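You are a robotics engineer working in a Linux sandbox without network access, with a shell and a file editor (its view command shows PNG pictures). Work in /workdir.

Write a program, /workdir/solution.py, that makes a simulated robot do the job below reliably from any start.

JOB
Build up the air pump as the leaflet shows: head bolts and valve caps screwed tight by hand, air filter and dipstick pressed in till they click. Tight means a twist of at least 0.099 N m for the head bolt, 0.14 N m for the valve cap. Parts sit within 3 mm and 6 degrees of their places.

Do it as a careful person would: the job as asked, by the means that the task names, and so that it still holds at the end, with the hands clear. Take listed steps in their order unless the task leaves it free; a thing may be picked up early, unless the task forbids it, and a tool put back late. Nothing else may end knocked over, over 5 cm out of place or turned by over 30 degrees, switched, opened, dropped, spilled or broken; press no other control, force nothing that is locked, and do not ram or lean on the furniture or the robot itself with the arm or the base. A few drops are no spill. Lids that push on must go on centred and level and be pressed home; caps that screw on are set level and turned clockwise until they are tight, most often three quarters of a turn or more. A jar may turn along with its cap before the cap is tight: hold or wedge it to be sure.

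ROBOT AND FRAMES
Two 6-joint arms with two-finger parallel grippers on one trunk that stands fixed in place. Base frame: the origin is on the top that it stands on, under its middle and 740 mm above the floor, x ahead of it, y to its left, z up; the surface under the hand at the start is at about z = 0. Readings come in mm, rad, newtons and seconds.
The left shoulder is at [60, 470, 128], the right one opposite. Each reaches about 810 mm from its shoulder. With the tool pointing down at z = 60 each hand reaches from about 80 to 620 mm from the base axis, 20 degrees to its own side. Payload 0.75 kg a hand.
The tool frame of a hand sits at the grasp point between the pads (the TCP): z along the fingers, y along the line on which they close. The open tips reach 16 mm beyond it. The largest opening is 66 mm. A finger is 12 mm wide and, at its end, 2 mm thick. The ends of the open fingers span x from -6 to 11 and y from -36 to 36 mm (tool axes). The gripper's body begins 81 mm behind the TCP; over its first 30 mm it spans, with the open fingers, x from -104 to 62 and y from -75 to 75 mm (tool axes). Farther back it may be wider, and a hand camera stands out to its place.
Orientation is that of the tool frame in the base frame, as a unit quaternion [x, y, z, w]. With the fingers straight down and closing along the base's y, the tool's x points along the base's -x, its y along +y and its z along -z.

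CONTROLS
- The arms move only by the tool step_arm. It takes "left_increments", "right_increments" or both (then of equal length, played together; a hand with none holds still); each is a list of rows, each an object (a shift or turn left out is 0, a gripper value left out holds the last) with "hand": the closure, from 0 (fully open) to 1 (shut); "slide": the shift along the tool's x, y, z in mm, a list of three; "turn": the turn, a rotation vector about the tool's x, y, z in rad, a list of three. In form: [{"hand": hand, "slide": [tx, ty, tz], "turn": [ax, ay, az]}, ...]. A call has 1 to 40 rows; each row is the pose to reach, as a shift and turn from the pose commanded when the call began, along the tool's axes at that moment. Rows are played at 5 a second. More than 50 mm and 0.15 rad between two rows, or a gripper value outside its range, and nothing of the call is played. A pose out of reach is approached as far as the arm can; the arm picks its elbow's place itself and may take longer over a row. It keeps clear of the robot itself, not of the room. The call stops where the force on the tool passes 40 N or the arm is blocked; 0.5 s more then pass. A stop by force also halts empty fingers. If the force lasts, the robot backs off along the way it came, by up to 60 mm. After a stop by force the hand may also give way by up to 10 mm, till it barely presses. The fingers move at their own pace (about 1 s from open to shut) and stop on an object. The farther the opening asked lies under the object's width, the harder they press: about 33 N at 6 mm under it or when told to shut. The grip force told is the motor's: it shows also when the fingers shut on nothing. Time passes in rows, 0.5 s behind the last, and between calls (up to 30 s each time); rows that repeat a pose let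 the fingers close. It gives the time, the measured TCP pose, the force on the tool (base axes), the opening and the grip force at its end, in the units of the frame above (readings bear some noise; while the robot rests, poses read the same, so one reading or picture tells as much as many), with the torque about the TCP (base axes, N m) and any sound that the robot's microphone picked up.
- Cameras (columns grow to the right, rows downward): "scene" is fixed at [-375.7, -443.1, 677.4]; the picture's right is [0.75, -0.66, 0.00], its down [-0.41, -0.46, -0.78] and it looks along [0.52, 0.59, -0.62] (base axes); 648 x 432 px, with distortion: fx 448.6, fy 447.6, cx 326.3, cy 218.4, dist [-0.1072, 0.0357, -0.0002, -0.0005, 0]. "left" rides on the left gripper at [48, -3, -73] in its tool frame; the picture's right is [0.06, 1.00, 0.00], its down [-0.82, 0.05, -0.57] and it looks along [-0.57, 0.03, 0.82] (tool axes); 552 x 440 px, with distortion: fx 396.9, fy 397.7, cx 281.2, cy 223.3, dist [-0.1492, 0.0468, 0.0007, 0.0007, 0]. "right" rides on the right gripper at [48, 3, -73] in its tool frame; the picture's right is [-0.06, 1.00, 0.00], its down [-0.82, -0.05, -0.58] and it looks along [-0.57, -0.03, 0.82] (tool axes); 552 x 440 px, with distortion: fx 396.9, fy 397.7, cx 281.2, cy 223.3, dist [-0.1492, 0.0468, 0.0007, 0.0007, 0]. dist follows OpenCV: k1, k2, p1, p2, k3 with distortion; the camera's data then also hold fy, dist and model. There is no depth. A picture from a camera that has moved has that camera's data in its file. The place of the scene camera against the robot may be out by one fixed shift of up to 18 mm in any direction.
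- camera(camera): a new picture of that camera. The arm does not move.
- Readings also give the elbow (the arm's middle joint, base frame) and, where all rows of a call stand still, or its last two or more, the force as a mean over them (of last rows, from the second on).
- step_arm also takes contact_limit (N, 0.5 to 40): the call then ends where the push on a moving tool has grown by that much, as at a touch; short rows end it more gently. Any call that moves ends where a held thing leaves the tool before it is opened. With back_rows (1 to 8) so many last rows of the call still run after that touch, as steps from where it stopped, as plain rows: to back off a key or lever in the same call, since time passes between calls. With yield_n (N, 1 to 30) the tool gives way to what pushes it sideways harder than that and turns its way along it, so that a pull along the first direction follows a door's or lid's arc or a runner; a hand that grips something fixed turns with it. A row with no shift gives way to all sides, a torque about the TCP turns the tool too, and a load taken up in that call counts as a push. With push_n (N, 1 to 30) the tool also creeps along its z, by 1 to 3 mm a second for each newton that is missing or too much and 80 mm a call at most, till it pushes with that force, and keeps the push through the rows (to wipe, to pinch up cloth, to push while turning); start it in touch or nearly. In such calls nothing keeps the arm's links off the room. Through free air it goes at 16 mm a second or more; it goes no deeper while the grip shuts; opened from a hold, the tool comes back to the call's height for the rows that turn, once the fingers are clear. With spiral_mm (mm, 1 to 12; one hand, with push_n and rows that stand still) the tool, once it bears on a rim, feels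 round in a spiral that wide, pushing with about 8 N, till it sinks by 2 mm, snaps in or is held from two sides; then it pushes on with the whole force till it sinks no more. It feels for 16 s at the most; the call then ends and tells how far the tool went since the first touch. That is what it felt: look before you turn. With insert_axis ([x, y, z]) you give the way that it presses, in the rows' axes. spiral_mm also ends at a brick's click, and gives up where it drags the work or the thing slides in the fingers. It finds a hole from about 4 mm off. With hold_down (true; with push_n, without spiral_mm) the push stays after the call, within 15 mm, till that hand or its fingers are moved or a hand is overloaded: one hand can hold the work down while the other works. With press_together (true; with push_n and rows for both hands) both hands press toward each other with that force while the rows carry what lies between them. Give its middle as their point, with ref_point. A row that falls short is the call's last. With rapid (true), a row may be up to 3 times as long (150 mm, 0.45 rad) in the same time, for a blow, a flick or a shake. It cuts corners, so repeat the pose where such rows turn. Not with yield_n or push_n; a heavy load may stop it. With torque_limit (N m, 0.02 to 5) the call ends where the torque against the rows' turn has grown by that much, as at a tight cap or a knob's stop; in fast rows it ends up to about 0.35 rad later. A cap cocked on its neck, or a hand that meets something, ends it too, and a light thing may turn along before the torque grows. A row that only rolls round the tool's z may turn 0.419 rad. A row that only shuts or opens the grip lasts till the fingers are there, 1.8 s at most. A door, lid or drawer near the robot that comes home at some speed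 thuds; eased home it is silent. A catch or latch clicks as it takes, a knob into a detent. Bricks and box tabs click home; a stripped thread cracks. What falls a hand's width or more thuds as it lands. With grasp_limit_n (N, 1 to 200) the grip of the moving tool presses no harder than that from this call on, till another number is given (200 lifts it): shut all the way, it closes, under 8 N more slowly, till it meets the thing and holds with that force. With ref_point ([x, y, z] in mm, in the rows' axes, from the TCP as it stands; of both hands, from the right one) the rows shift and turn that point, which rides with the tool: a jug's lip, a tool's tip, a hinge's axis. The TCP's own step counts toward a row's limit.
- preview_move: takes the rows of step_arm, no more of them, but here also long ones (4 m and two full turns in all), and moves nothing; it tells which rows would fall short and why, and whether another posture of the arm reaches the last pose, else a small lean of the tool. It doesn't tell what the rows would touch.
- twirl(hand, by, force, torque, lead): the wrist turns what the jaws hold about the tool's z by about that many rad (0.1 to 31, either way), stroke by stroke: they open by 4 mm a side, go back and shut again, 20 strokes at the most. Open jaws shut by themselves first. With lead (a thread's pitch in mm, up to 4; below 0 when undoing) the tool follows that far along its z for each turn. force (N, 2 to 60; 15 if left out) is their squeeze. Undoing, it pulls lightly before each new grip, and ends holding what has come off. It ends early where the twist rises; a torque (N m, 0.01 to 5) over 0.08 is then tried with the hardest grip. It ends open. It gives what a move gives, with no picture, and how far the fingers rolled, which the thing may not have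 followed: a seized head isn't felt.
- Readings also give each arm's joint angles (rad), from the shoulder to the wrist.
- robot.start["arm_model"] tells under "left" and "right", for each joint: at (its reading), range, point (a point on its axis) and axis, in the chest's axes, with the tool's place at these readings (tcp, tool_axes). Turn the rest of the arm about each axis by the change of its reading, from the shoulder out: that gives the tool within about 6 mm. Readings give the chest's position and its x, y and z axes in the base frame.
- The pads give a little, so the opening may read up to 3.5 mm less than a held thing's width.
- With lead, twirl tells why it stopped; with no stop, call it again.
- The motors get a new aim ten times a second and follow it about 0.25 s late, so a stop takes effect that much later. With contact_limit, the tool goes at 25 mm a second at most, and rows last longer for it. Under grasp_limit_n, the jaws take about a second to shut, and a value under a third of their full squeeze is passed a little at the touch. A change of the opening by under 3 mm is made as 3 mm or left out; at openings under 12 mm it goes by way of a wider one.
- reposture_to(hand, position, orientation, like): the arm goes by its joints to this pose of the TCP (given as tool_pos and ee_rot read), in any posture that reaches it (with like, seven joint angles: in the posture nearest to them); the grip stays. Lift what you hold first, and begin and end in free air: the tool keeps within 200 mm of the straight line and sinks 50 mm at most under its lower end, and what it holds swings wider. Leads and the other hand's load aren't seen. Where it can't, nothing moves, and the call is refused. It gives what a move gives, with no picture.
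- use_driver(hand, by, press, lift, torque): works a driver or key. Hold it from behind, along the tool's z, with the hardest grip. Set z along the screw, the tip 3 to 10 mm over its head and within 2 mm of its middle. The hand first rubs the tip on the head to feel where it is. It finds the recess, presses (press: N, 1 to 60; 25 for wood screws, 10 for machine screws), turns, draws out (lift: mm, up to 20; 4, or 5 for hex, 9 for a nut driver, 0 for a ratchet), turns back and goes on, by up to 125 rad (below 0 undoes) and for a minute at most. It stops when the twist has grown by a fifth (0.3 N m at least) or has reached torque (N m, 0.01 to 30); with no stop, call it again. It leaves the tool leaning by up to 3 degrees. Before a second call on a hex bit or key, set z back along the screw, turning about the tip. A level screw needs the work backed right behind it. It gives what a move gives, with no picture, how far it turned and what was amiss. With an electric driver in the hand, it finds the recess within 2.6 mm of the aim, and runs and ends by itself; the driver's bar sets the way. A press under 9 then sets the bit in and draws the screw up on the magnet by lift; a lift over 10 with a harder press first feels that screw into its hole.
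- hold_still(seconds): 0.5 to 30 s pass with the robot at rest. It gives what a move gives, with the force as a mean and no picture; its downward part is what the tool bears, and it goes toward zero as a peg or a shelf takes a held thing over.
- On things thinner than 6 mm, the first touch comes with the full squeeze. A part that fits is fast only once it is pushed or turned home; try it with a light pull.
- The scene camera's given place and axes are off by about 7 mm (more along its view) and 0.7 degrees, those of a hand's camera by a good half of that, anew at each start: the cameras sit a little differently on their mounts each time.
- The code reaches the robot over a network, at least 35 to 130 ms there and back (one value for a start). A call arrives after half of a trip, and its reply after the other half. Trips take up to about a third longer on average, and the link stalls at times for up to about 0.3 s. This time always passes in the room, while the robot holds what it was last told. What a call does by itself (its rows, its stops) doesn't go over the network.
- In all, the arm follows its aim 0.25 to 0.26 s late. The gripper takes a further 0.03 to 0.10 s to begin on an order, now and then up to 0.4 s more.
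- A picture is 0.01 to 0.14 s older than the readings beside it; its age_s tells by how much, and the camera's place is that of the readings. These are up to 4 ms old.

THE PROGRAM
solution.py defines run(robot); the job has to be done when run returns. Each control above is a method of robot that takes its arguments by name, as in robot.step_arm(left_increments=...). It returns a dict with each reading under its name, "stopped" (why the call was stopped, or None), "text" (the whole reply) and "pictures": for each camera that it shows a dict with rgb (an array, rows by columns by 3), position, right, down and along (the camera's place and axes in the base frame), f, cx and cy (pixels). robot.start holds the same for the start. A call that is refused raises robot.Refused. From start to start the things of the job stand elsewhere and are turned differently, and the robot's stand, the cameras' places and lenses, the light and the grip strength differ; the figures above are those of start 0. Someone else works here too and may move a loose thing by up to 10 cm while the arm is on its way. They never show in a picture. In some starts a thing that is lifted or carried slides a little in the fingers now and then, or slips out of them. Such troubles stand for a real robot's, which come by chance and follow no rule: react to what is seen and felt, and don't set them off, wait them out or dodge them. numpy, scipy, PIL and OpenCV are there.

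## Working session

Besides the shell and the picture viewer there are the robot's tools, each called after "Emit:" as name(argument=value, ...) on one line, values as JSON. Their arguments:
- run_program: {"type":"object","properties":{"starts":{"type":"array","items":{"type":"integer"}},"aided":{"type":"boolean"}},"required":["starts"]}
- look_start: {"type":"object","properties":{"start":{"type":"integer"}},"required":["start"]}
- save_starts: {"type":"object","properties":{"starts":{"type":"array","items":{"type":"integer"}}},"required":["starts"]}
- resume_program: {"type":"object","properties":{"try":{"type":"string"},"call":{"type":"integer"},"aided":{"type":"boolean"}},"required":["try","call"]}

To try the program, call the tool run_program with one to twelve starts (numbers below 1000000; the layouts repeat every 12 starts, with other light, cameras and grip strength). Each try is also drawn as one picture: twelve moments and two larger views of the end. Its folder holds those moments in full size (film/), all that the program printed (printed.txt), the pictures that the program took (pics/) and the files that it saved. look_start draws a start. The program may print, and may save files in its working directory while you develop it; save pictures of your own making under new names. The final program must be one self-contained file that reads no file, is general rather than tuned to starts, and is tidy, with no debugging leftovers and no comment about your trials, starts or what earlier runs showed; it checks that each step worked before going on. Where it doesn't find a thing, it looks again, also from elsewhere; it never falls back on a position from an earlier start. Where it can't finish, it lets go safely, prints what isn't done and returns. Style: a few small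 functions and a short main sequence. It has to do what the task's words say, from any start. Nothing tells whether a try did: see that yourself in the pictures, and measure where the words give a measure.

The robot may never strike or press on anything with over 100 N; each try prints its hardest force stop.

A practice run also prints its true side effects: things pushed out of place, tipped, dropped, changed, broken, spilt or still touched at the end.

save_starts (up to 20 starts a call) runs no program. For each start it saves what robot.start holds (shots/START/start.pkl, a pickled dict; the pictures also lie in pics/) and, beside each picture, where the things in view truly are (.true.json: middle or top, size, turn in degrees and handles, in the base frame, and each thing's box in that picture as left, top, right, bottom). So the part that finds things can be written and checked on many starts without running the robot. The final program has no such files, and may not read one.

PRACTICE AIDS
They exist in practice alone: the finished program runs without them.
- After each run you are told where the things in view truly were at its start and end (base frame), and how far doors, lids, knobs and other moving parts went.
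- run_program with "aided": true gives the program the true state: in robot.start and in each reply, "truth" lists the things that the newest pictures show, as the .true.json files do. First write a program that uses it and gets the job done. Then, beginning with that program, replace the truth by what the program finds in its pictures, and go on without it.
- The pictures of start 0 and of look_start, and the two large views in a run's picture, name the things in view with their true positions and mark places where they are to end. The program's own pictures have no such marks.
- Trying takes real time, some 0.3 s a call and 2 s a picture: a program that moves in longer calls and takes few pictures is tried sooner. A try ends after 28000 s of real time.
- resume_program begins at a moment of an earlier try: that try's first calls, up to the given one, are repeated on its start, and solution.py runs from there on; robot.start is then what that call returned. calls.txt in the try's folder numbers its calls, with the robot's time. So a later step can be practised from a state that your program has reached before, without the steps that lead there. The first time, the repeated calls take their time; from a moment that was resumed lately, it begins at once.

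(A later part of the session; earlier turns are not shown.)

```bash
cd /workdir; cat src/b_belief.py
```

```text
# ------------------------------------------------------------------ belief

class Belief:
    """A Kalman filter over a tree of frames; each frame has six error terms."""

    def __init__(self):
        self.frames, self.cov = [], np.zeros((0, 0))

    def add(self, frame):
        self.frames.append(frame)
        self.cov = np.pad(self.cov, (0, 6))
        return slice(len(self.cov) - 6, len(self.cov))

    def accept(self, change, cov):
        for frame in self.frames:
            frame.correct(change[frame.slot])
        self.cov = (cov + cov.T) / 2


def spread(mm, degrees):
    return np.r_[np.broadcast_to(mm, 3), np.radians(np.broadcast_to(degrees, 3))]


class Frame:
    """An uncertain pose on a parent frame, or on the bench; it may have a shape."""

    def __init__(self, belief, parent=None, pose=np.eye(4), sigma=np.zeros(6), name=None):
        self.belief, self.slot = belief, belief.add(self)
        self.name, self.shape = name, SHAPES.get(name)
        self.put(parent, pose, sigma)

    def put(self, parent, pose, sigma):
        self.parent, self.local = parent, pose
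        self.fade(0, sigma)

    def fade(self, keep, sigma):
        """Keeps a share of what is known about this frame, and fills up with sigma."""
        cov = self.belief.cov
        cov[self.slot] *= keep
        cov[:, self.slot] *= keep
        self.loosen(np.sqrt(1 - keep ** 2) * sigma)

    def loosen(self, sigma):
        self.belief.cov[self.slot, self.slot] += np.diag(sigma ** 2)

    def correct(self, change):
        if change.any():
            self.local = self.local @ twist(change)

    def link(self, base, change):
        T = base @ self.local @ twist(change)
        return T, adjoint(T)

    def locate(self, change):
        """The pose under a change of the errors, and its rates by all the errors."""
        base, rates = self.parent.locate(change) if self.parent else (np.eye(4), np.zeros((6, len(change))))
        T, rates[:, self.slot] = self.link(base, change[self.slot])
        return T, rates

    @property
    def pose(self):
        return (self.parent.pose if self.parent else np.eye(4)) @ self.local


class Joints(Frame):
    """The six joints of an arm; their errors are offsets of the angles read."""
    USED = [0, 1, 3, 4, 5, 6]

    def __init__(self, belief, base, model, tcp):
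        self.rest, self.limits = np.array(model['at'])[self.USED], np.array(model['range'])[self.USED]
        self.points = np.array(model['point'])[self.USED] + np.subtract(tcp, model['tcp'])
        self.axes = np.array(model['axis'])[self.USED]
        self.axes /= norm(self.axes, axis=1, keepdims=True)
        self.end = shift(*tcp)
        self.end[:3, :3] = Rotation.from_matrix(np.transpose(model['tool_axes'])).as_matrix()
        self.read, self.offsets = self.rest.copy(), np.zeros(6)
        super().__init__(belief, base, self.end, np.radians([.7, .7, .7, 2.5, 2, 3.5]))

    def forward(self, q):
        T, rates = np.eye(4), np.zeros((6, 6))
        for j, (point, axis) in enumerate(zip(self.points, self.axes)):
            rates[3:, j], rates[:3, j] = T[:3, :3] @ axis, carry(T, point)
            step = twist(np.r_[0, 0, 0, axis * (q[j] - self.rest[j])])
            step[:3, 3] = point - step[:3, :3] @ point
            T = T @ step
        rates[:3] = np.cross(rates[:3].T, rates[3:].T).T
        return T @ self.end, rates

    def inverse(self, T, q):
        """The angles near q that give the pose, or None."""
        for _ in range(40):
            now, rates = self.forward(q)
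            step = np.linalg.lstsq(rates, adjoint(now) @ untwist(inv(now) @ T), rcond=None)[0]
            q = q + step / max(1, np.abs(step).max() / .4)
            if np.abs(step).max() < 1e-5:
                return q
        return None

    def correct(self, change):
        self.offsets = self.offsets + change
        self.local = self.forward(self.read + self.offsets)[0]

    def link(self, base, change):
        T, rates = self.forward(self.read + self.offsets + change)
        return base @ T, adjoint(base) @ rates


# ---------------------------------------------------------------- pictures

class Picture:
    """A camera picture with its lens, its colour gradients and its colour maps."""
    BINS = 12

    def __init__(self, data):
        self.rgb = data['rgb']
        self.size = np.array(self.rgb.shape[1::-1])
        self.focus = np.array([data['f'], data.get('fy', data['f'])])
        self.centre = np.array([data['cx'], data['cy']])
        self.dist = np.array(data.get('dist', np.zeros(5)), float)
        self.read_pose = shift(*data['position'])
        self.read_pose[:3, :3] = Rotation.from_matrix(np.c_[data['right'], data['down'], data['along']]).as_matrix()
        r, g, b = cv2.split(16 * np.sqrt(self.rgb.astype(np.float32) + 8))
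        tones = cv2.GaussianBlur(cv2.merge([(r + g + b) / 3, 1.5 * (r - g), .6 * (r + g - 2 * b)]), (0, 0), .8)
        self.gx, self.gy = cv2.Sobel(tones, -1, 1, 0) / 8, cv2.Sobel(tones, -1, 0, 1) / 8
        self.maps = {}

    def project(self, points):
        k, x = self.dist, points[:, :2] / points[:, 2:].clip(1)
        r2 = (x ** 2).sum(1, keepdims=True).clip(max=2)
        bent = x * (1 + k[0] * r2 + k[1] * r2 ** 2) + 2 * x.prod(1, keepdims=True) * k[2:4] + (r2 + 2 * x ** 2) * k[3:1:-1]
        return bent * self.focus + self.centre

    def rays(self, pixels):
        x = (np.reshape(pixels, (-1, 1, 2)) - self.centre) / self.focus
        x = cv2.undistortPoints(x, np.eye(3), self.dist).reshape(-1, 2)
        return np.c_[x, np.ones(len(x))] / np.hypot(1, norm(x, axis=1, keepdims=True))

    def inside(self, points, pixels, margin=4):
        return (points[:, 2] > 20) & (pixels > margin).all(1) & (pixels < self.size - 1 - margin).all(1)

    def outline(self, edges):
        """Edges in the camera's frame as points in space, pixels and pixel normals."""
        points, tangent, radius = edges[:, :3], edges[:, 3:6], edges[:, 6:]
        side = np.cross(tangent, points)
        reach = norm(side, axis=1, keepdims=True) + 1e-9
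        k = (radius / reach).clip(-.99, .99)
        points = points + radius * (side * np.sqrt(1 - k * k) + np.cross(tangent, side) * k) / reach
        pixels = self.project(points)
        along = self.project(points + .1 * tangent) - pixels
        return points, pixels, along[:, ::-1] * [1, -1] / (norm(along, axis=1, keepdims=True) + 1e-9)

    def edges_near(self, pixels, normals, reach):
        """How far along each normal the likeliest edge lies, and how clear it is (0 to 1)."""
        s = np.arange(-reach - .5, reach + .6, .5)
        nx, ny = normals[:, :1, None], normals[:, 1:, None]
        gx = gy = 0
        for aside in (-1, 0, 1):
            at = (pixels + aside * normals[:, ::-1] * [1, -1])[:, None] + s[:, None] * normals[:, None]
            gx = gx + cv2.remap(self.gx, at.astype(np.float32), None, cv2.INTER_LINEAR) / 3
            gy = gy + cv2.remap(self.gy, at.astype(np.float32), None, cv2.INTER_LINEAR) / 3
        across = norm(gx * nx + gy * ny, axis=2)
        clean = (across - norm(gx * ny - gy * nx, axis=2)).clip(0)[:, 1:-1]
        clean *= (across[:, 1:-1] >= across[:, :-2]) & (across[:, 1:-1] > across[:, 2:])
        i, j = np.arange(len(pixels)), (np.sqrt(clean) * np.exp(-1.4 * (s[1:-1] / reach) ** 2)).argmax(1)
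        a, b, c = across[i, j], across[i, j + 1], across[i, j + 2]
        offset = s[j + 1] + .25 * ((a - c) / (a - 2 * b + c).clip(max=-1e-6)).clip(-1, 1)
        return offset, clean[i, j] ** 2 / (clean[i, j] ** 2 + 2.5 ** 2)

    def edge_maps(self):
        """For each direction, how clear an edge passes close by each pixel."""
        if 'edges' not in self.maps:
            half = self.BINS // 2
            g = [norm(self.gx * float(np.cos(a)) + self.gy * float(np.sin(a)), axis=2)
                 for a in np.arange(self.BINS) * np.pi / self.BINS]
            clean = [(g[k] - g[k - half]).clip(0) for k in range(self.BINS)]
            self.maps['edges'] = np.array([cv2.GaussianBlur(cv2.dilate(c / (c + 4), np.ones((3, 3))), (0, 0), 1.2)
                                           for c in clean])
        return self.maps['edges']

    def slide(self, pixels, normals, reach):
        """The match of an outline for each shift of up to reach pixels."""
        maps, score = self.edge_maps(), np.zeros((2 * reach + 1, 2 * reach + 1), np.float32)
        bins = np.round(np.arctan2(normals[:, 1], normals[:, 0]) / np.pi * self.BINS).astype(int) % self.BINS
        for k, (u, v) in zip(bins, pixels.round().astype(int) - reach):
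            patch = maps[k, max(v, 0):max(v + 2 * reach + 1, 0), max(u, 0):max(u + 2 * reach + 1, 0)]
            score[max(-v, 0):, max(-u, 0):][:patch.shape[0], :patch.shape[1]] += patch - .15
        return score / len(pixels) + .15


class View:
    """A picture just taken by a camera frame, with the things that may show in it."""

    def __init__(self, picture, camera, things):
        self.picture, self.camera, self.things, self.belief = picture, camera, things, camera.belief

    def relative(self, thing, change):
        """The thing's pose in the camera's frame, and its rates there."""
        (eye, eye_rates), (T, rates) = self.camera.locate(change), thing.locate(change)
        return inv(eye) @ T, adjoint(inv(eye)) @ (rates - eye_rates)

    def seen(self, thing, T, points, pixels):
        """Which points of a thing at T are in the picture and hidden by nothing."""
        ok = self.picture.inside(points, pixels)
        to_camera = inv(self.camera.pose)
        for other in [thing] + [t for t in self.things if t is not thing]:
            place = T if other is thing else to_camera @ other.pose
            middle = carry(place, other.shape.middle)
            t = (points @ middle / (points ** 2).sum(1)).clip(0, 1)
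            near = ok & (norm(points * t[:, None] - middle, axis=1) < other.shape.radius)
            if near.any():
                ok[near] = ~other.shape.hides(inv(place)[:3, 3], carry(inv(place), points[near]))
        return ok

    def shown(self, thing, T):
        points, pixels, normals = self.picture.outline(carry_edges(T, thing.shape.edges))
        ok = self.seen(thing, T, points, pixels)
        return thing.shape.edges[ok], points[ok], pixels[ok], normals[ok]

    def pixel_rates(self, points, pixels):
        rates = np.stack([self.picture.project(points + .01 * e) - pixels for e in np.eye(3)], axis=2) / .01
        return np.concatenate([rates, np.cross(points[:, None], rates)], axis=2)

    def solve(self, thing, change, edges, goals, weights, scale, rounds):
        """The change of the errors that brings these edges onto their goals."""
        cov = self.belief.cov
        for _ in range(rounds):
            T, rates = self.relative(thing, change)
            points, pixels, normals = self.picture.outline(carry_edges(T, edges))
            J = np.einsum('ni,nij->nj', normals, self.pixel_rates(points, pixels))
            miss = ((goals - pixels) * normals).sum(1)
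            w = weights / (1 + (miss / scale) ** 2) ** 2 / max(1.5, scale) ** 2
            H = J.T @ (w[:, None] * J)
            gain = cov @ rates.T @ inv(np.eye(6) + H @ rates @ cov @ rates.T)
            change = gain @ (J.T @ (w * miss) + H @ rates @ change)
        return change, cov - gain @ H @ rates @ cov

    def starts(self, thing, count):
        """Changes of the errors to begin a fit from, after a search as wide as the doubt."""
        zero = np.zeros(len(self.belief.cov))
        T, rates = self.relative(thing, zero)
        edges, points, pixels, _ = self.shown(thing, T)
        if len(edges) < 12:
            return []
        doubt, J = rates @ self.belief.cov @ rates.T, self.pixel_rates(points, pixels)
        width = np.sqrt(np.einsum('nij,jk,nik->n', J, doubt, J).mean())
        if width < 1.5:
            return [zero]
        drift = J.mean(0) @ doubt @ J.mean(0).T + np.eye(2)
        bend = np.sqrt(np.einsum('nij,jk,nik->n', J - J.mean(0), doubt, J - J.mean(0)).mean())
        reach = int(min(3.5 * np.sqrt(drift.diagonal().max()) + 2, 120))
        grid = np.stack(np.meshgrid(*[np.arange(-reach, reach + 1)] * 2), axis=2)
        penalty = .006 * np.einsum('uvi,ij,uvj->uv', grid, inv(drift), grid)
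        edges, found = edges[::len(edges) // 130 + 1], []
        centre = self.picture.outline(carry_edges(T, edges))[1].mean(0)
        draws = np.random.default_rng(0).multivariate_normal(np.zeros(6), doubt, int(min(4 * bend ** 2, 150)) + 1,
                                                             check_valid='ignore')
        for draw in np.vstack([np.zeros(6), 1.2 * draws]):
            _, pixels, normals = self.picture.outline(carry_edges(twist(draw) @ T, edges))
            pixels += centre - pixels.mean(0)
            score = self.picture.slide(pixels, normals, reach) - penalty
            found.append((score.max(), pixels + grid.reshape(-1, 2)[score.argmax()]))
        found.sort(key=lambda f: -f[0])
        return [self.solve(thing, zero, edges, goals, np.full(len(edges), 1e4), 300, 4)[0] for _, goals in found[:count]]

    def refine(self, thing, change):
        """Fits the thing's edges; gives the match (0 to 1), the change and its covariance."""
        for reach in (6, 4, 3, 2, 2):
            edges, _, pixels, normals = self.shown(thing, self.relative(thing, change)[0])
            if len(edges) < 12:
                return 0., change, None
            offset, clear = self.picture.edges_near(pixels, normals, reach)
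            change, cov = self.solve(thing, change, edges, pixels + offset[:, None] * normals, clear, reach / 2, 2)
        return float(np.mean(clear * np.exp(-(offset / 1.3) ** 2))), change, cov

    def fit(self, thing, count=3):
        fits = [self.refine(thing, change) for change in self.starts(thing, count)]
        return max(fits, key=lambda f: f[0], default=(0., None, None))

    def track(self, thing, least=.4):
        """Takes the thing's fit into the belief if it matches well enough."""
        match, change, cov = self.fit(thing)
        if match >= least:
            self.belief.accept(change, cov)
        return match >= least
```

```bash
cd /workdir; cat src/c_arm.py
```

```text
# -------------------------------------------------------------------- arms

def blend(a, b, t):
    """The pose a share t of the way from a to b."""
    T = a @ twist(t * untwist(inv(a) @ b))
    T[:3, 3] = (1 - t) * a[:3, 3] + t * b[:3, 3]
    return T


def facing(T):
    return heading(T[:3, 1]) - 90


class Arm:
    """An arm with its hand camera. It is given true poses, and turns them into the robot's own."""
    WANDER, SAG, MARGINS = spread(.4, .15), shift(z=3), np.array([.1, .1, .22, .1, .08, .12])

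    def __init__(self, bench, side):
        self.bench, self.side, self.held = bench, side, None
        start, belief = bench.robot.start, bench.belief
        picture = Picture(start['pictures'][side])
        self.base = Frame(belief, sigma=spread((4, 4, 1.5), (.15, .15, 0)))
        self.joints = Joints(belief, self.base, start['arm_model'][side], start[side + '_tool_pos'])
        self.tool = Frame(belief, self.joints, sigma=self.WANDER)
        self.mount = inv(self.joints.end) @ picture.read_pose
        self.camera = Frame(belief, self.tool, self.mount, spread((3.5, 3.5, 7), .45))
        self.fingers, self.grip = Frame(belief, self.tool), Frame(belief, self.tool)
        self.note(start)
        self.aim, self.widest = self.read, self.opening
        self.view(picture).track(self.fingers)

    def note(self, reply):
        T = shift(*reply[self.side + '_tool_pos'])
        T[:3, :3] = Rotation.from_quat(reply[self.side + '_ee_rot']).as_matrix()
        self.opening = reply[self.side + '_opening']
        self.follow(T, np.array(reply[self.side + '_joint angles'])[Joints.USED])

    def follow(self, read, near):
        q = self.joints.inverse(read, near)
        q = near if q is None else q
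        keep = np.exp(-norm(q - self.joints.read) / .5)
        self.read, self.joints.read = read, q
        self.joints.correct(0)
        self.tool.local = twist(keep * untwist(self.tool.local))
        self.tool.fade(keep, self.WANDER)

    def view(self, picture):
        self.fingers.shape = finger_shape(self.opening)
        return View(picture, self.camera, self.bench.things + [self.fingers])

    def look(self):
        picture = Picture(self.bench.robot.camera(camera=self.side)['pictures'][self.side])
        self.follow(picture.read_pose @ inv(self.mount), self.joints.read)
        return self.view(picture)

    def viewpoint(self, point, yaw, lean, distance):
        """The tool pose from which the point shows just clear of the fingertips."""
        T = hand_pose((0, 0, 0), yaw, lean)
        return shift(*(point - carry(T @ self.mount, distance * np.array([0, -.2, .98])))) @ T

    def rows(self, aims, opening=None):
        hand = {} if opening is None else {'hand': float(np.clip(1 - opening / self.widest, 0, 1))}
        steps = [untwist(inv(self.aim) @ T) for T in aims]
        for last, step in zip(steps, steps[1:]):
            if norm(step[3:] - last[3:]) > np.pi:
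                step[3:] *= 1 - 2 * np.pi / norm(step[3:])
        return {self.side + '_increments': [dict(slide=d[:3].tolist(), turn=d[3:].tolist(), **hand) for d in steps]}

    def play(self, aims, opening=None, **options):
        reply = self.bench.robot.step_arm(**self.rows(aims, opening), **options)
        self.note(reply)
        done = not reply['stopped'] and 'out of reach' not in reply['text']
        self.aim = aims[-1] if done else self.read
        return done

    def open(self, opening, force=200):
        self.play([self.aim] * 2, opening, grasp_limit_n=force)

    def nudge(self, move, about=np.zeros(3), pace=1., **options):
        """Shifts the aim by move[:3] and turns it by move[3:] about a point, both in base axes."""
        pivot, move = shift(*(about + self.aim[:3, 3] - self.tool.pose[:3, 3])), np.pad(move, (0, 6 - len(move)))
        count = int(min(max(norm(move[:3]) / pace, norm(move[3:]) / .05), 39)) + 1
        return self.play([pivot @ twist(move * (k + 1) / count) @ inv(pivot) @ self.aim for k in range(count)], **options)

    def twirl(self, **options):
        reply = self.bench.robot.twirl(hand=self.side, **options)
        self.note(reply)
        self.aim = self.read
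        return reply

    def swing(self, T):
        """Where the arm points for T, and how far from there the hand is turned."""
        ahead = heading(T[:3, 3] * (1, 1, 0) - self.joints.points[0])
        return np.array([ahead, (facing(T) - ahead + 180) % 360 - 180])

    def between(self, a, b):
        """Poses that lead gently from a to b."""
        yaws = self.swing(a).sum(), self.swing(b).sum()
        flat = [shift(*T[:3, 3]) @ turn(z=-yaw) @ shift(*-T[:3, 3]) @ T for T, yaw in zip((a, b), yaws)]
        spin = abs(yaws[1] - yaws[0]) + np.degrees(norm(untwist(inv(flat[0]) @ flat[1])[3:]))
        count = int(max(norm(b[:3, 3] - a[:3, 3]) / 22, spin / 4.5)) + 2
        poses = []
        for t in (1 - np.cos(np.linspace(0, np.pi, count + 1)[1:])) / 2:
            T = blend(*flat, t)
            T[:3, :3] = turn(z=yaws[0] + t * (yaws[1] - yaws[0]))[:3, :3] @ T[:3, :3]
            poses.append(T)
        return poses

    def angles(self, T):
        """The joint readings that put the tool truly at T, or None if it is out of reach."""
        joints = self.joints
        waist, roll = joints.rest[::5] + joints.axes[::5, 2] * np.radians(self.swing(T) - self.swing(joints.end))
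        q = joints.inverse(inv(self.base.pose) @ T, np.array([waist, .3, 1.2, 0, 1.6, roll]))
        if q is None or (np.abs(q - joints.offsets - joints.limits.mean(1)) > np.ptp(joints.limits, axis=1) / 2 - self.MARGINS).any():
            return None
        return q - joints.offsets

    def aims(self, poses):
        """What to command for these true poses, or None if one is out of reach."""
        angles = [self.angles(T) for T in poses]
        if any(q is None for q in angles):
            return None
        return [self.SAG @ self.joints.forward(q)[0] for q in angles]

    def allows(self, poses):
        aims = self.aims(poses)
        if aims is None:
            return False
        return 'every row' in self.bench.robot.preview_move(**self.rows(aims[::-(len(aims) // 30 + 1)][::-1]))['text']

    def room(self, T, opening, without=(), enough=15.):
        """How much room the hand and its load have at T."""
        room = self.bench.room(gripper_shape(round(opening)), T, (self.held, *without), enough)
        if self.held:
            room = self.bench.room(self.held.shape, T @ inv(self.tool.pose) @ self.held.pose, (self.held, *without), room)
        return room

    def route(self, goal, opening):
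        """The poses of a way to the goal that keeps clear: straight if it can, else over the top."""
        start, opening = self.tool.pose, max(opening, self.opening)
        needed = min(self.room(start, opening), self.room(goal, opening)) - 2
        beyond = self.bench.pump.pose[:2, 3] * (1, 0) if self.bench.pump else (150, 0)
        best = None
        for height, detour in itertools.chain([(0, 0)], itertools.product((110, 160, 210, 260, 300), (0, .5))):
            stops = [start] + [shift(z=max(height - T[2, 3], 0)) @ T for T in (start, goal)] + [goal]
            if detour:
                middle = self.between(*stops[1:3])
                middle = middle[len(middle) // 2]
                stops.insert(2, shift(detour * (beyond[0] - middle[0, 3])) @ middle)
            poses = [T for a, b in zip(stops, stops[1:]) if a is start and b is goal or not np.allclose(a, b)
                     for T in self.between(a, b)] or [goal]
            room = min(self.room(T, opening) for T in poses[1::2] + [goal])
            if room > (best[0] if best else min(needed, 2)) and self.allows(poses):
                best = room, poses
                if room >= needed:
                    break
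        if best is None:
            raise Trouble(f'the {self.side} hand finds no clear way')
        return best[1]

    def travel(self, goal, opening=None):
        aims = self.aims(self.route(goal, opening or 0))
        for first in range(0, len(aims), 22):
            if not self.play(aims[first:first + 22], opening):
                raise Trouble(f'the {self.side} hand was stopped on its way')

    def reaches(self, T):
        """Whether the robot would go to T from above."""
        return self.allows(self.between(self.tool.pose, shift(z=max(190 - T[2, 3], 0)) @ T)[::-5][::-1] + [T])

    def feed(self, frame, goal, axis=-UP, step=3., push=5.):
        """Steers a frame on the tool along the axis to its goal; gives how far short it was held up."""
        free = 7.
        for _ in range(80):
            now = frame.pose
            miss = goal[:3, 3] - now[:3, 3]
            ahead = miss @ axis
            if ahead < .3 or (self.aim - self.read)[:3, 3] @ axis > free + push:
                break
            stride = min(step, ahead + .2)
            aside = miss - ahead * axis
            aside -= aside.clip(-.25, .25)
            move = np.r_[.6 * aside + stride * axis, .4 * untwist(goal @ inv(now))[3:]]
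            if not self.nudge(move, now[:3, 3], pace=step / 3):
                break
            if (frame.pose - now)[:3, 3] @ axis > .6 * stride:
                free = (self.aim - self.read)[:3, 3] @ axis
        return (goal - frame.pose)[:3, 3] @ axis


class Bench:
    """All that is known of the robot and of the things on the bench."""

    def __init__(self, robot):
        self.robot, self.belief, self.things, self.pump = robot, Belief(), [], None
        self.add('mast', np.eye(4))
        self.left, self.right = Arm(self, 'left'), Arm(self, 'right')

    def add(self, name, pose, sigma=np.zeros(6), parent=None):
        self.things.append(Frame(self.belief, parent, pose, sigma, name))
        return self.things[-1]

    def room(self, shape, T, without, enough):
        back = inv(T)
        for thing in self.things:
            if thing not in without:
                enough = shape.gap(thing.shape, back @ thing.pose, enough)
        return enough
```

```bash
cd /workdir; cat src/e_handle.py src/f_job.py; cat dev/build.py dev/hooks.py dev/extra.py dev/lib.py
```

```text
# ---------------------------------------------------------------- handling

def choose(arm, choices, opening, without=(), least=0):
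    """Of the choices (cost, tool poses, ...), the cheapest one with room that the arm reaches."""
    choices = [choice for choice in choices if arm.aims(choice[1])]
    rooms = [min(arm.room(T, opening, without) for T in choice[1]) for choice in choices]
    for room, choice in sorted(zip(rooms, choices), key=lambda pair: pair[1][0] - pair[0])[:20]:
        if room > least and all(arm.reaches(T) for T in choice[1]):
            return choice
    raise Trouble(f'the {arm.side} hand has no room')


def effort(arm, T):
    """A small cost for a turned wrist, a leaning hand and a stretched arm."""
    q = arm.angles(T)
    return abs(arm.swing(T)[1]) / 40 + angle(T[:3, 2], -UP) / 8 + (99 if q is None else 15 * max(.75 - q[2], 0))


def look_at(arm, point, distance, yaw=None, lean=-10):
    """Looks at a point from as near the given side as the arm can."""
    yaw = arm.swing(shift(*point))[0] if yaw is None else yaw
    choices = [(abs(a) / 6 + abs(b) / 3, [arm.viewpoint(point, yaw + a, lean + b, distance)])
               for a in range(-160, 181, 20) for b in (-15, 0, 15)]
    arm.travel(choose(arm, choices, arm.widest, least=8)[1][0], arm.widest)
    return arm.look()


def track_pump(arm, view=None):
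    view = view or arm.look()
    for thing in [arm.bench.pump] + [t for t in arm.bench.things if t.parent is arm.bench.pump]:
        view.track(thing)
    return view


def take(arm, part, grips, width, goals=(), force=200, spare=8):
    """Picks up a part by one of the grips (cost, tool pose on the part) and lifts it a little."""
    opening = min(width + 2 * spare, arm.widest)
    choices = [(cost + effort(arm, part.pose @ G) + effort(arm, goal @ G), [part.pose @ G, goal @ G], G, goal)
               for cost, G in grips for goal in goals or [part.pose]]
    _, _, G, goal = choose(arm, choices, opening, [part] + [t for t in arm.bench.things if t.name == 'cradle'])
    for height in (55, 25):
        arm.travel(shift(z=height) @ part.pose @ G, arm.widest)
        if not arm.look().track(part):
            raise Trouble(f'the {part.name} is not where it was')
    arm.open(opening)
    arm.feed(arm.tool, part.pose @ G)
    arm.look().track(part)
    arm.open(0, force)
    if abs(arm.opening + 1.5 - width) > 4:
        raise Trouble(f'the fingers missed the {part.name}')
    hold = inv(arm.tool.pose) @ part.pose
    arm.grip.put(arm.tool, shift(y=-carry(hold, part.shape.middle)[1]), spread((1, .4, .7), (1, 2, 2)))
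    part.put(arm.grip, hold, np.zeros(6))
    arm.held = part
    return goal


def check_hold(arm):
    """Looks how the part lies in the fingers."""
    view = arm.look()
    arm.grip.loosen(spread((.5, .05, .5), (.1, 1, .1)))
    if not view.track(arm.held):
        raise Trouble(f'the {arm.held.name} is not in the fingers')
    return view


def bring(arm, goal, height):
    """Carries the held part to a height over its goal and looks at both."""
    arm.travel(shift(z=height) @ goal @ inv(arm.held.pose) @ arm.tool.pose)
    track_pump(arm, check_hold(arm))


def let_go(arm, spare=6, sigma=spread(1, 2), away=50 * UP):
    part, pump = arm.held, arm.bench.pump
    part.put(pump, inv(pump.pose) @ part.pose, sigma)
    arm.held = None
    arm.open(arm.opening + 2 * spare)
    arm.nudge(away, pace=8)


# ----------------------------------------------------------------- the job

def park(arm):
    sign = 1 if arm.side == 'left' else -1
    arm.travel(hand_pose((230, 400 * sign, 260), -30 * sign), arm.widest)


def calibrate(arm):
    """Looks at the crankcase from several sides, which shows the errors of the arm."""
    pump = arm.bench.pump
    ahead = arm.swing(pump.pose)[0]
    for yaw, lean, distance in ((0, -20, 230), (-60, -10, 180), (-100, 10, 170), (0, 15, 160), (60, -10, 180), (100, 10, 170), (0, -15, 150)):
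        T = arm.viewpoint(carry(pump.pose, (0, 0, DECK)), ahead + yaw, lean, distance)
        if arm.room(T, arm.widest) > 12 and arm.reaches(T):
            arm.travel(T, arm.widest)
            arm.look().track(pump)


def upright_grips(height, yaws=range(0, 360, 15), leans=(0, 15, -15, 30)):
    return [(0, hand_pose((0, 0, height), yaw, lean) @ shift(-3.5)) for yaw in yaws for lean in leans]


def fit_piston(bench):
    arm, piston = bench.left, bench.find('piston')
    goals = [bench.pump.pose @ shift(z=PIN_Z - 16.9) @ turn(z=a) for a in (0, 180)]
    grips = [(6 * abs(G[1, 1]) ** 2, G) for _, G in upright_grips(34)]
    goal = take(arm, piston, grips, 36, goals)
    arm.nudge(30 * UP, pace=5)
    check_hold(arm)
    bring(arm, goal, 70)
    bring(arm, goal, 40)
    short = arm.feed(piston, shift(z=-3) @ goal)
    log('short', short)
    track_pump(arm, check_hold(arm))
    let_go(arm)
    track_pump(arm)


def fit_pin(bench):
    arm, pin, pump = bench.right, bench.find('piston pin'), bench.pump
    piston = next(t for t in bench.things if t.name == 'piston')
    park(bench.left)
    for yaw, lean in ((60, 20), (90, 35)):
        arm.travel(arm.viewpoint(carry(pump.pose, (0, -10, PIN_Z)), yaw, lean, 150), arm.widest)
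        track_pump(arm)
    corner = shift(1.3, 0, -16)
    grips = [(abs(lean - 30) / 2, inv(ALONG_Y) @ hand_pose((0, -8.5, -2.5), 90, lean) @ corner) for lean in (20, 25, 30, 35)]
    goal = pump.pose @ shift(z=PIN_Z) @ ALONG_Y
    take(arm, pin, grips, 9.8, [goal @ shift(z=-30)])
    arm.nudge(30 * UP, pace=5)
    check_hold(arm)
    bring(arm, goal @ shift(z=-70), 0)
    axis = goal[:3, 2]
    arm.feed(pin, pump.pose @ shift(0, -42, PIN_Z) @ ALONG_Y, axis)
    track_pump(arm, check_hold(arm))
    short = arm.feed(pin, pump.pose @ shift(0, -10.5, PIN_Z) @ ALONG_Y, axis, step=1.5)
    log('short', short)
    track_pump(arm, check_hold(arm))
    let_go(arm, away=-30 * axis)
    track_pump(arm)


def push_pin(bench):
    arm, pump = bench.right, bench.pump
    pin = next(t for t in bench.things if t.name == 'piston pin')
    axis = pump.pose[:3, 1]
    push = lambda y: pump.pose @ hand_pose((0, y, PIN_Z - 2), 90, 45) @ shift(1.3, 0, -16)
    arm.travel(push(-55))
    track_pump(arm)
    arm.open(0, 10)
    short = arm.feed(arm.tool, push(-15), axis, step=2, push=8)
    log('short', short)
    arm.look()
    arm.nudge(-30 * axis, pace=3)
    pin.put(pump, shift(z=PIN_Z) @ ALONG_Y, spread((.2, .2, 3), .1))
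    arm.travel(arm.viewpoint(carry(pump.pose, (0, -10, PIN_Z)), 70, 30, 130), arm.widest)
    track_pump(arm)


def stack(bench, name, height, top, yaws):
    arm, part = bench.left, bench.find(name)
    park(bench.right)
    goals = [bench.pump.pose @ shift(z=height) @ turn(z=a) for a in (0, 180)]
    goal = take(arm, part, upright_grips(top, yaws), 58, goals)
    arm.nudge(30 * UP, pace=5)
    check_hold(arm)
    bring(arm, goal, 90)
    bring(arm, goal, 65 if name == 'barrel' else 30)
    short = arm.feed(part, shift(z=-3) @ goal)
    log('short', short)
    track_pump(arm, check_hold(arm))
    let_go(arm)
    track_pump(arm)
import sys,glob,re
# usage: build.py step1 step2 ... [key=value]   (from=<try>:<call>)
src=''.join(open(f).read() for f in sorted(glob.glob('/workdir/src/*.py')))
opt={'steps':[a for a in sys.argv[1:] if '=' not in a.split('(')[0]]}
for a in sys.argv[1:]:
    if '=' in a.split('(')[0]:
        k,v=a.split('=',1)
        if k=='from':
            t,c=v.split(':'); opt['state']=glob.glob(f'/workdir/runs/{t}/state_{c}_*.pkl')[0]; opt['call']=int(c)
        else: opt[k]=v
if opt['steps']:
    src+=f'\nOPT = {opt!r}\n'+open('/workdir/dev/hooks.py').read()+open('/workdir/dev/extra.py').read()
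compile(src,'solution.py','exec')
open('/workdir/solution.py','w').write(src); print(opt,len(src.splitlines()))


# ===================================================================== DEV
import pickle, time, os, io, traceback
np.set_printoptions(linewidth=200, precision=2, suppress=True, floatmode='fixed')
NAMES = {'cylinder barrel': 'barrel', 'cylinder head': 'head', 'brass valve': 'valve'}
LOGF = open('log.txt', 'w')
def log(*a):
    print(f'[{DEV.n}]', *a, file=LOGF, flush=True)
class DevRobot:
    def __init__(s, robot, n=0):
        s.robot, s.n, s.start, s.truth, s.bench, s.lastpic, s.newtruth = robot, n, robot.start, [], None, 0, []
        s.Refused = robot.Refused
        s.eat(robot.start)
    def eat(s, rep):
        s.newtruth = rep.get('truth') or []
        if isinstance(s.newtruth, dict): s.newtruth = s.newtruth.get('things', [])
        s.truth += s.newtruth
    def __getattr__(s, name):
        f = getattr(s.robot, name)
        def call(**kw):
            s.n += 1
            rep = f(**kw)
            s.eat(rep)
            if name == 'camera': s.lastpic = s.n; s.lastcam = kw['camera']
            elif name == 'preview_move':
                if 'every row' not in rep['text']: log('preview', rep['text'][:200])
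            elif name != 'step_arm' or rep['stopped'] or 'short' in rep['text'] or 'push_n' in kw or 'sound' in rep['text'].lower() or 'hear' in rep['text'].lower():
                log('TEXT', name, {k: v for k, v in kw.items() if 'incr' not in k}, ' | '.join(l for l in rep['text'].split('\n') if not l.startswith(('left_', 'right_', 'chest', 'clock')))[:600])
            s.rep = rep
            return rep
        return call
def dev_pose(T):
    return f'{T[:3,3]} r{np.degrees(untwist(T)[3:])}'
_play = Arm.play
def play(s, aims, opening=None, **o):
    flush_look(); done = _play(s, aims, opening, **o); rep = DEV.rep
    f = s.held or s.tool
    T = f.pose if not s.bench.pump else inv(s.bench.pump.pose) @ f.pose
    log(s.side[0], len(aims), f.name or 'tcp', T[:3, 3], 'z', T[:2, 2] * 57.3, f'yaw {(facing(T)+180)%360-180:.1f}', 'lag', (s.aim - s.read)[:3, 3], 'F', np.array(rep[s.side + '_ft_force']), 'w', s.opening, rep[s.side + '_finger_force'])
    return done
Arm.play = play
_track = View.track
def track(v, thing, least=.4):
    before = inv(v.camera.pose) @ thing.pose
    match, change, cov = v.fit(thing)
    if match >= least: v.belief.accept(change, cov)
    after = inv(v.camera.pose) @ thing.pose
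    if match > 0:
        pump = DEV.bench.pump if DEV.bench else None
        ref = thing.parent.parent.pose if thing.parent is not None and thing.parent.parent is not None and thing.name else pump.pose if pump and thing is not pump else np.eye(4)
        log('  track', thing.name, f'{match:.2f}', 'moved', v.camera.pose[:3, :3] @ (after - before)[:3, 3], 'at', dev_pose(inv(ref) @ thing.pose))
        if not hasattr(v, 'im'): v.im = cv2.resize(v.picture.rgb[..., ::-1], None, fx=2, fy=2, interpolation=cv2.INTER_CUBIC)
        T = after if match >= least else v.relative(thing, change)[0]
        for p in v.shown(thing, T)[2]: cv2.circle(v.im, tuple(int(round(c)) for c in (p * 2 + .5) * 4), 5, (255, 255, 0) if match >= least else (255, 0, 255), -1, cv2.LINE_AA, 2)
        os.makedirs('ov', exist_ok=True); cv2.imwrite(f'ov/{DEV.lastpic:04d}.jpg', v.im)
    return match >= least
View.track = track
_look = Arm.look
LOOKS = []
def flush_look():
    if LOOKS and 'v' in LOOKS[-1]:
        v = LOOKS[-1].pop('v'); LOOKS[-1].update(cam=v.camera.pose, things=[(t.name, t.pose) for t in v.things], tool=v.camera.parent.pose)
def look(s):
    flush_look(); v = _look(s)
    LOOKS.append(dict(n=DEV.n, side=s.side, v=v, opening=s.opening, truth=DEV.newtruth, held=s.held and s.held.name)); return v
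Arm.look = look
def truth_things(bench):
    seen = {}
    for o in DEV.truth:
        n = NAMES.get(o['name'], o['name']); c = o['centre']
        if n not in SHAPES or n in ('leaflet', 'crankcase'): continue
        if any(t.name == n and norm(t.pose[:2, 3] - c[:2]) < 12 for t in bench.things): continue
        T = shift(*c) @ ALONG_Y if n == 'piston pin' else shift(c[0], c[1], o['foot_top_z'][0]) @ turn(z=o['yaw'] + 90 if n in ('piston', 'barrel', 'head', 'head bolt') else 0)
        bench.add(n, T, spread((3, 1, 3), (1, 1, 0)) if n == 'piston pin' else spread((3, 3, .1 if T[2, 3] < 1 else 1), (.05, .05, 5 if n in ('piston', 'barrel', 'head', 'head bolt') else 0)))
        if n in ('head bolt', 'air filter', 'dipstick'): bench.add('rack', shift(*c[:2]))
        if n == 'piston pin': bench.add('cradle', shift(*c[:2]))
def dev_setup(bench):
    pin = [o for o in DEV.truth if o['name'] == 'head bolt']
    y = 50 if not pin or max(o['centre'][1] for o in pin) > -200 else -50
    bench.pump = bench.add('crankcase', shift(157, y - 2), spread((5, 5, .1), (.05, .05, 2)))
    bench.add('leaflet', shift(275, y))
    for arm in (bench.right, bench.left): park(arm)
    for arm, sign in ((bench.right, -1), (bench.left, 1)):
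        truth_things(bench)
        calibrate(arm)
        if OPT.get('survey'):
            for x, yy in ((190, 110), (20, 110), (20, 260), (190, 260)):
                arm.travel(arm.viewpoint(np.array([x, yy * sign, 0]), -90 * sign, -20, 300)); arm.look()
        truth_things(bench)
        if arm is bench.right: park(arm)
    for a in (bench.left, bench.right): log(a.side, np.degrees(a.joints.offsets), a.base.local[:3, 3], untwist(inv(a.mount) @ a.camera.local)[:3])
def find(bench, name):
    return [t for t in bench.things if t.name == name and t.parent is None][0]
if not hasattr(Bench, 'find'): Bench.find = find
class Pk(pickle.Pickler):
    def persistent_id(s, o):
        if o is DEV: return ('dev',)
        if isinstance(o, type) and globals().get(o.__name__) is o and o.__module__ == Bench.__module__: return ('cls', o.__name__)
        if isinstance(o, Shape): return ('shape', next((k for k, v in SHAPES.items() if v is o), None))
    def reducer_override(s, o):
        if type(o).__module__ == Bench.__module__ and not isinstance(o, type): return (object.__new__, (type(o),), o.__dict__)
        return NotImplemented
class Upk(pickle.Unpickler):
    def persistent_load(s, p):
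        return DEV if p[0] == 'dev' else globals()[p[1]] if p[0] == 'cls' else SHAPES.get(p[1])
def checkpoint(bench, name):
    Pk(open(f'state_{DEV.n}_{name}.pkl', 'wb')).dump((bench, DEV.truth))
    log('=== checkpoint', name, f'{time.time() - DEV.t0:.0f}s cpu {time.process_time():.0f}')
    print('checkpoint', name, DEV.n)
def run(robot):
    global DEV
    DEV = DevRobot(robot, OPT.get('call', 0)); DEV.t0 = time.time()
    try:
        if 'state' in OPT:
            bench, DEV.truth = Upk(open(OPT['state'], 'rb')).load()
        else:
            bench = Bench(DEV)
        DEV.bench = bench
        for step in OPT['steps']:
            log('=== step', step)
            eval(step + ('(bench)' if '(' not in step else ''))
            checkpoint(bench, step.split('(')[0])
    except Exception:
        log(traceback.format_exc()); print(traceback.format_exc()[-300:])
    flush_look(); pickle.dump(LOOKS, open('looks.pkl', 'wb'))
def spun(arm, goal):
    """The goal of a round part, spun so that the hand has the most room."""
    hold = inv(arm.held.pose) @ arm.tool.pose
    return choose(arm, [(effort(arm, shift(z=12) @ goal @ turn(z=a) @ hold), [shift(z=12) @ goal @ turn(z=a) @ hold], goal @ turn(z=a)) for a in range(0, 360, 20)], arm.opening + 12, [t for t in arm.bench.things if t.parent is arm.bench.pump and t.name in ('head', 'barrel')] + [arm.bench.pump])[2]
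def try_bolt(bench, hole, lean):
    arm, bolt, pump = bench.right, bench.find('head bolt'), bench.pump
    park(bench.left)
    head = next(t for t in bench.things if t.name == 'head')
    track_pump(arm, look_at(arm, carry(pump.pose, (0, 0, HEAD_TOP)), 160, 80, 10))
    take(arm, bolt, [(0, hand_pose((0, 0, 95), yaw, lean)) for yaw in range(0, 360, 60)], 13, spare=6)
    arm.feed(arm.tool, shift(z=32) @ arm.tool.pose, UP, push=15)
    goal = spun(arm, head.pose @ shift(*hole, 20))
    bring(arm, shift(np.sign(hole[0]) * 15) @ goal, 14)
    arm.feed(bolt, shift(z=3) @ goal, step=2)
    track_pump(arm)
    log('short', arm.feed(bolt, shift(z=-83.5) @ goal, step=4))
    arm.held.put(pump, inv(pump.pose) @ bolt.pose, spread(1, 1)); arm.held = None
    arm.open(arm.opening + 12); arm.nudge(45 * UP, pace=8)
    arm.look().track(bolt); log([o for o in DEV.newtruth if o['name'] == 'head bolt' and o['centre'][2] > 70])
    bench.last = bolt
def try_twirl(bench, side, n):
    arm, bolt = getattr(bench, side), bench.last
    park(bench.left if side == 'right' else bench.right)
    top = carry(bolt.pose, (0, 0, 103))
    T = hand_pose(top, arm.swing(shift(*top))[0])
    arm.travel(shift(z=30) @ T, 66); track_pump(arm)
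    T = hand_pose(carry(bolt.pose, (0, 0, 103)), arm.swing(shift(*top))[0])
    arm.open(26); arm.feed(arm.tool, T)
    for k in range(n):
        arm.twirl(by=6.283, lead=1.5, torque=.15, force=20)
        arm.play([arm.aim])
        bolt.loosen(spread((.1, .1, 2), (.1, .1, 20)))
        arm.look().track(bolt); log([(o['centre'], o['yaw']) for o in DEV.newtruth if o['name'] == 'head bolt' and o['centre'][2] > 70])
    arm.nudge(45 * UP, pace=8)
import sys,pickle,json,glob,time,os
for _f in sorted(glob.glob('/workdir/src/*.py')): exec(compile(open(_f).read(),_f,'exec'))
np.set_printoptions(linewidth=200,precision=2,suppress=True)
sys.path.insert(0,'/workdir/dev')
from sheet import sheet
def load_pic(f):
    d=json.load(open(f[:-4]+'.json')); d['rgb']=cv2.imread(f)[...,::-1].copy(); return Picture(d)
def looks(run):
    L=pickle.load(open(f'/workdir/runs/{run}/looks.pkl','rb'))
    fs=sorted([f for f in glob.glob(f'/workdir/runs/{run}/pics/*.png') if 'scene' not in f],key=lambda f:int(os.path.basename(f).split('_')[0]))[-len(L):]
    for l,f in zip(L,fs): l['file']=f; assert l['side'] in os.path.basename(f),(l['n'],f)
    return L
def crop(pic,cam,point,half,size=250,edges=None,T=None,shape=None):
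    P=carry(inv(cam),[point]); uv=pic.project(P)[0]; r=half*400/P[0,2]; k=size/2/r
    M=np.array([[-k,0,size/2+k*uv[0]],[0,-k,size/2+k*uv[1]]])
    im=cv2.warpAffine(pic.rgb[...,::-1],M,(size,size),flags=cv2.INTER_CUBIC)
    if shape is not None:
        pts,px,_=pic.outline(carry_edges(inv(cam)@T,shape.edges)); B=inv(inv(cam)@T)
        for p in px[~shape.hides(B[:3,3],carry(B,pts))]: cv2.circle(im,tuple(int(round(c*4)) for c in M@np.r_[p,1]),4,(255,255,0),-1,cv2.LINE_AA,2)
    return im
```

```bash
cd /workdir; ls runs; tail -60 runs/016_start0/log.txt | cut -c1-330
```

```text
002_start0
003_start0
003_start1
003_start2
004_start0
004_start5
005_start0
005_start3
005_start5
005_start8
006_start0
007_start0
008_start0
009_start0
010_start0
011_start0
012_start0
013_start0
014_start0
015_start0
016_start0
[381] r 4 head bolt [ 21.05  21.27 100.29] z [-0.18 -0.08] yaw 140.1 lag [-0.83 -0.58  9.21] F [ 1.50 10.40  2.30] w 12.0 33.0
[382] r 4 head bolt [20.88 21.50 96.19] z [-0.19 -0.09] yaw 140.2 lag [-0.56 -0.70  9.31] F [1.30 9.90 2.20] w 12.0 32.8
[383] r 4 head bolt [20.98 21.42 92.79] z [-0.19 -0.09] yaw 140.1 lag [-0.47 -0.52  8.71] F [1.10 9.70 1.70] w 12.0 32.8
[384] r 4 head bolt [21.84 21.71 90.06] z [-0.29 -0.08] yaw 139.7 lag [-1.06 -0.74  7.41] F [1.00 7.00 2.10] w 12.0 33.1
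[385] r 4 head bolt [21.51 21.14 84.54] z [-0.26  0.10] yaw 139.7 lag [-0.80 -0.44  8.91] F [1.60 7.80 0.60] w 12.0 32.7
[386] r 4 head bolt [21.60 21.06 81.45] z [-0.30  0.10] yaw 140.0 lag [-0.76 -0.38  8.01] F [1.40 7.20 1.60] w 12.0 32.6
[387] r 4 head bolt [21.74 21.00 77.25] z [-0.32  0.09] yaw 140.0 lag [-0.79 -0.31  8.21] F [1.50 8.70 1.30] w 12.0 32.6
[388] r 4 head bolt [21.18 22.02 72.68] z [-0.26 -0.16] yaw 140.0 lag [-0.25 -0.89  8.81] F [2.00 8.10 0.60] w 12.0 32.7
[389] r 4 head bolt [20.89 21.73 68.28] z [-0.25 -0.16] yaw 139.9 lag [ 0.09 -0.73  9.21] F [1.50 8.40 1.60] w 12.0 33.0
[390] r 4 head bolt [20.97 21.35 63.48] z [-0.17 -0.09] yaw 139.9 lag [ 0.10 -0.39 10.01] F [1.70 8.70 1.40] w 12.0 33.0
[391] r 4 head bolt [20.89 21.14 62.98] z [-0.18 -0.08] yaw 140.0 lag [ 0.31 -0.11  6.51] F [ 0.00  3.10 -1.80] w 12.0 33.1
[392] r 4 head bolt [21.54 21.70 62.50] z [-0.20 -0.24] yaw 140.0 lag [-0.14 -0.34  3.01] F [1.40 5.60 0.80] w 12.0 32.9
[392] short 17.951138219070415
[393] r 2 tcp [ 21.29  22.14 155.64] z [ 2.97 14.50] yaw 79.6 lag [-0.14 -0.34  3.41] F [-0.70  0.20  0.40] w 23.9 0.1
[394] r 6 tcp [ 20.75  20.13 197.71] z [ 2.88 14.37] yaw 79.9 lag [0.16 1.46 6.31] F [-0.10 -3.20 -3.30] w 23.9 0.0
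[395]   track head bolt 0.35 moved [0.00 0.00 0.00] at [21.54 21.70 62.50] r[ -0.13  -0.38 139.98]
[395] [{'name': 'head bolt', 'centre': [177.0, 72.0, 106.0], 'size': [13.0, 15.0, 104.0], 'yaw': 46.0, 'tilt': 0, 'foot_top_z': [54.0, 158.0]}]
[395] === checkpoint try_bolt 119s cpu 4
[395] === step try_twirl(bench,'left',5)
[397] r 22 tcp [  74.94 -448.09  261.89] z [0.51 1.02] yaw 30.3 lag [-1.32  0.47  0.93] F [2.50 1.90 1.70] w 65.7 0.0
[398] r 1 tcp [  74.72 -450.01  261.96] z [0.20 0.92] yaw 29.9 lag [-0.86  0.20  1.13] F [1.10 0.30 0.90] w 65.7 0.1
[400] l 17 tcp [ 21.90  22.42 196.00] z [0.24 0.25] yaw -73.7 lag [-0.71 -1.14  2.42] F [-1.00  4.00 -2.30] w 65.9 0.1
[401]   track crankcase 0.61 moved [-0.02 -0.19  0.05] at [154.52  49.44  -0.01] r[-0.01 -0.02  0.23]
[401]   track head 0.77 moved [ 0.17 -0.06  0.08] at [ -0.44  -0.69 107.99] r[-0.01 -0.08  0.02]
[401]   track head bolt 0.38 moved [0.00 0.00 0.00] at [21.54 21.70 62.50] r[ -0.13  -0.38 139.98]
[402] l 2 tcp [ 21.77  22.44 196.21] z [0.27 0.27] yaw -73.8 lag [-0.71 -1.04  2.12] F [-0.50  3.70 -1.40] w 26.0 0.0
[403] l 4 tcp [ 22.08  21.74 196.12] z [0.30 0.11] yaw -74.0 lag [-1.20 -0.90 -0.78] F [-1.10  1.10  0.10] w 26.0 0.0
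[404] l 4 tcp [ 21.79  20.43 193.54] z [ 0.32 -0.05] yaw -74.0 lag [-1.27  0.26 -1.18] F [ 0.10 -1.20  2.00] w 26.0 0.1
[405] l 4 tcp [ 21.49  20.62 190.94] z [ 0.32 -0.05] yaw -73.9 lag [-1.18  0.41 -1.58] F [ 1.20 -2.20  2.10] w 26.0 0.1
[406] l 4 tcp [ 20.40  20.29 187.19] z [ 0.07 -0.00] yaw -74.1 lag [-0.11  0.94 -0.78] F [-0.60  0.90 -0.70] w 26.0 0.0
[407] l 4 tcp [ 20.30  20.38 185.60] z [-0.02  0.06] yaw -74.1 lag [ 0.32  1.28 -2.18] F [-0.30 -0.70  0.70] w 26.0 0.0
[408] l 4 tcp [ 21.41  20.84 182.20] z [-0.02  0.06] yaw -74.0 lag [-0.39  1.16 -1.78] F [ 0.30 -0.90  1.90] w 26.0 0.0
[409] l 4 tcp [ 21.11  21.32 178.99] z [-0.04  0.22] yaw -74.0 lag [-0.09  0.76 -1.58] F [-0.10 -0.90  2.10] w 26.0 0.0
[410] l 4 tcp [ 21.03  21.01 176.09] z [ 0.08 -0.01] yaw -74.0 lag [ 0.01  1.06 -1.68] F [ 0.30 -1.80  2.40] w 26.0 0.1
[411] l 4 tcp [ 21.24  20.99 174.11] z [ 0.01 -0.10] yaw -74.0 lag [-0.19  1.06 -2.68] F [ 0.40 -0.50  1.30] w 26.0 0.1
[412] l 4 tcp [ 21.85  21.17 171.40] z [ 0.02 -0.10] yaw -73.9 lag [-0.79  0.88 -2.98] F [ 0.20 -0.40  1.10] w 26.0 0.2
[413] l 4 tcp [ 21.66  21.25 167.91] z [ 0.02 -0.10] yaw -74.0 lag [-0.84  0.78 -2.48] F [-0.50 -0.20  2.20] w 26.0 0.1
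[414] l 3 tcp [ 21.87  21.34 165.09] z [ 0.09 -0.01] yaw -74.0 lag [-1.17  0.68 -2.29] F [0.10 0.10 2.50] w 26.0 0.0
[415] TEXT twirl {'hand': 'left', 'by': 6.283, 'lead': 1.5, 'torque': 0.15, 'force': 20} fingers rolled: 6.283 | strokes: 4
[416] l 1 tcp [ 22.34  22.54 165.04] z [0.12 0.70] yaw -72.3 lag [0.00 0.00 0.00] F [-0.10 -1.90  0.90] w 65.4 0.0
[417]   track head bolt 0.56 moved [ 0.01  0.50 -6.33] at [21.56 22.16 56.34] r[ -0.39   0.69 136.88]
[417] [([177.0, 72.0, 104.0], 45.0)]
[418] TEXT twirl {'hand': 'left', 'by': 6.283, 'lead': 1.5, 'torque': 0.15, 'force': 20} fingers rolled: 6.283 | strokes: 4
[419] l 1 tcp [ 22.24  22.59 163.49] z [0.27 0.76] yaw -71.4 lag [ 0.10 -0.10  0.00] F [ 0.80 -2.20  0.10] w 23.0 0.1
[420]   track head bolt 0.70 moved [ 0.08 -0.20 -3.44] at [21.62 22.00 52.96] r[ -0.03   0.22 135.79]
[420] [([177.0, 72.0, 103.0], 46.0)]
[421] TEXT twirl {'hand': 'left', 'by': 6.283, 'lead': 1.5, 'torque': 0.15, 'force': 20} fingers rolled: 6.283 | strokes: 4
[422] l 1 tcp [ 22.21  23.93 161.19] z [0.33 1.29] yaw -70.8 lag [-0.10  0.10 -0.10] F [ 0.30 -0.20  0.30] w 23.6 0.1
[423]   track head bolt 0.76 moved [-0.03  0.03 -2.06] at [21.62 22.01 50.91] r[  0.05   0.03 130.70]
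[423] [([177.0, 72.0, 102.0], 41.0)]
[424] TEXT twirl {'hand': 'left', 'by': 6.283, 'lead': 1.5, 'torque': 0.15, 'force': 20} fingers rolled: 6.283 | strokes: 5
[425] l 1 tcp [ 22.93  21.29 156.02] z [0.60 1.24] yaw 143.5 lag [0.00 0.00 0.00] F [0.30 1.00 0.00] w 22.2 0.1
[426]   track head bolt 0.82 moved [ 0.55  0.00 -2.57] at [21.83 21.91 48.44] r[  0.02   0.15 143.84]
[426] [([177.0, 72.0, 101.0], 53.0)]
[427] TEXT twirl {'hand': 'left', 'by': 6.283, 'lead': 1.5, 'torque': 0.15, 'force': 20} fingers rolled: 6.283 | strokes: 3
[428] l 1 tcp [ 21.97  21.64 153.60] z [0.60 1.40] yaw 144.1 lag [0.00 0.00 0.00] F [-0.70 -1.20  0.30] w 21.3 0.0
[429]   track head bolt 0.79 moved [ 0.17 -0.02 -0.93] at [21.95 21.88 47.51] r[ -0.07   0.27 145.64]
[429] [([177.0, 72.0, 99.0], 54.0)]
[430] l 6 tcp [ 21.65  22.53 189.34] z [0.31 2.54] yaw 143.9 lag [ 0.30 -0.70  9.20] F [ 0.60 -1.20 -1.80] w 21.3 0.2
[430] === checkpoint try_twirl 466s cpu 6
```

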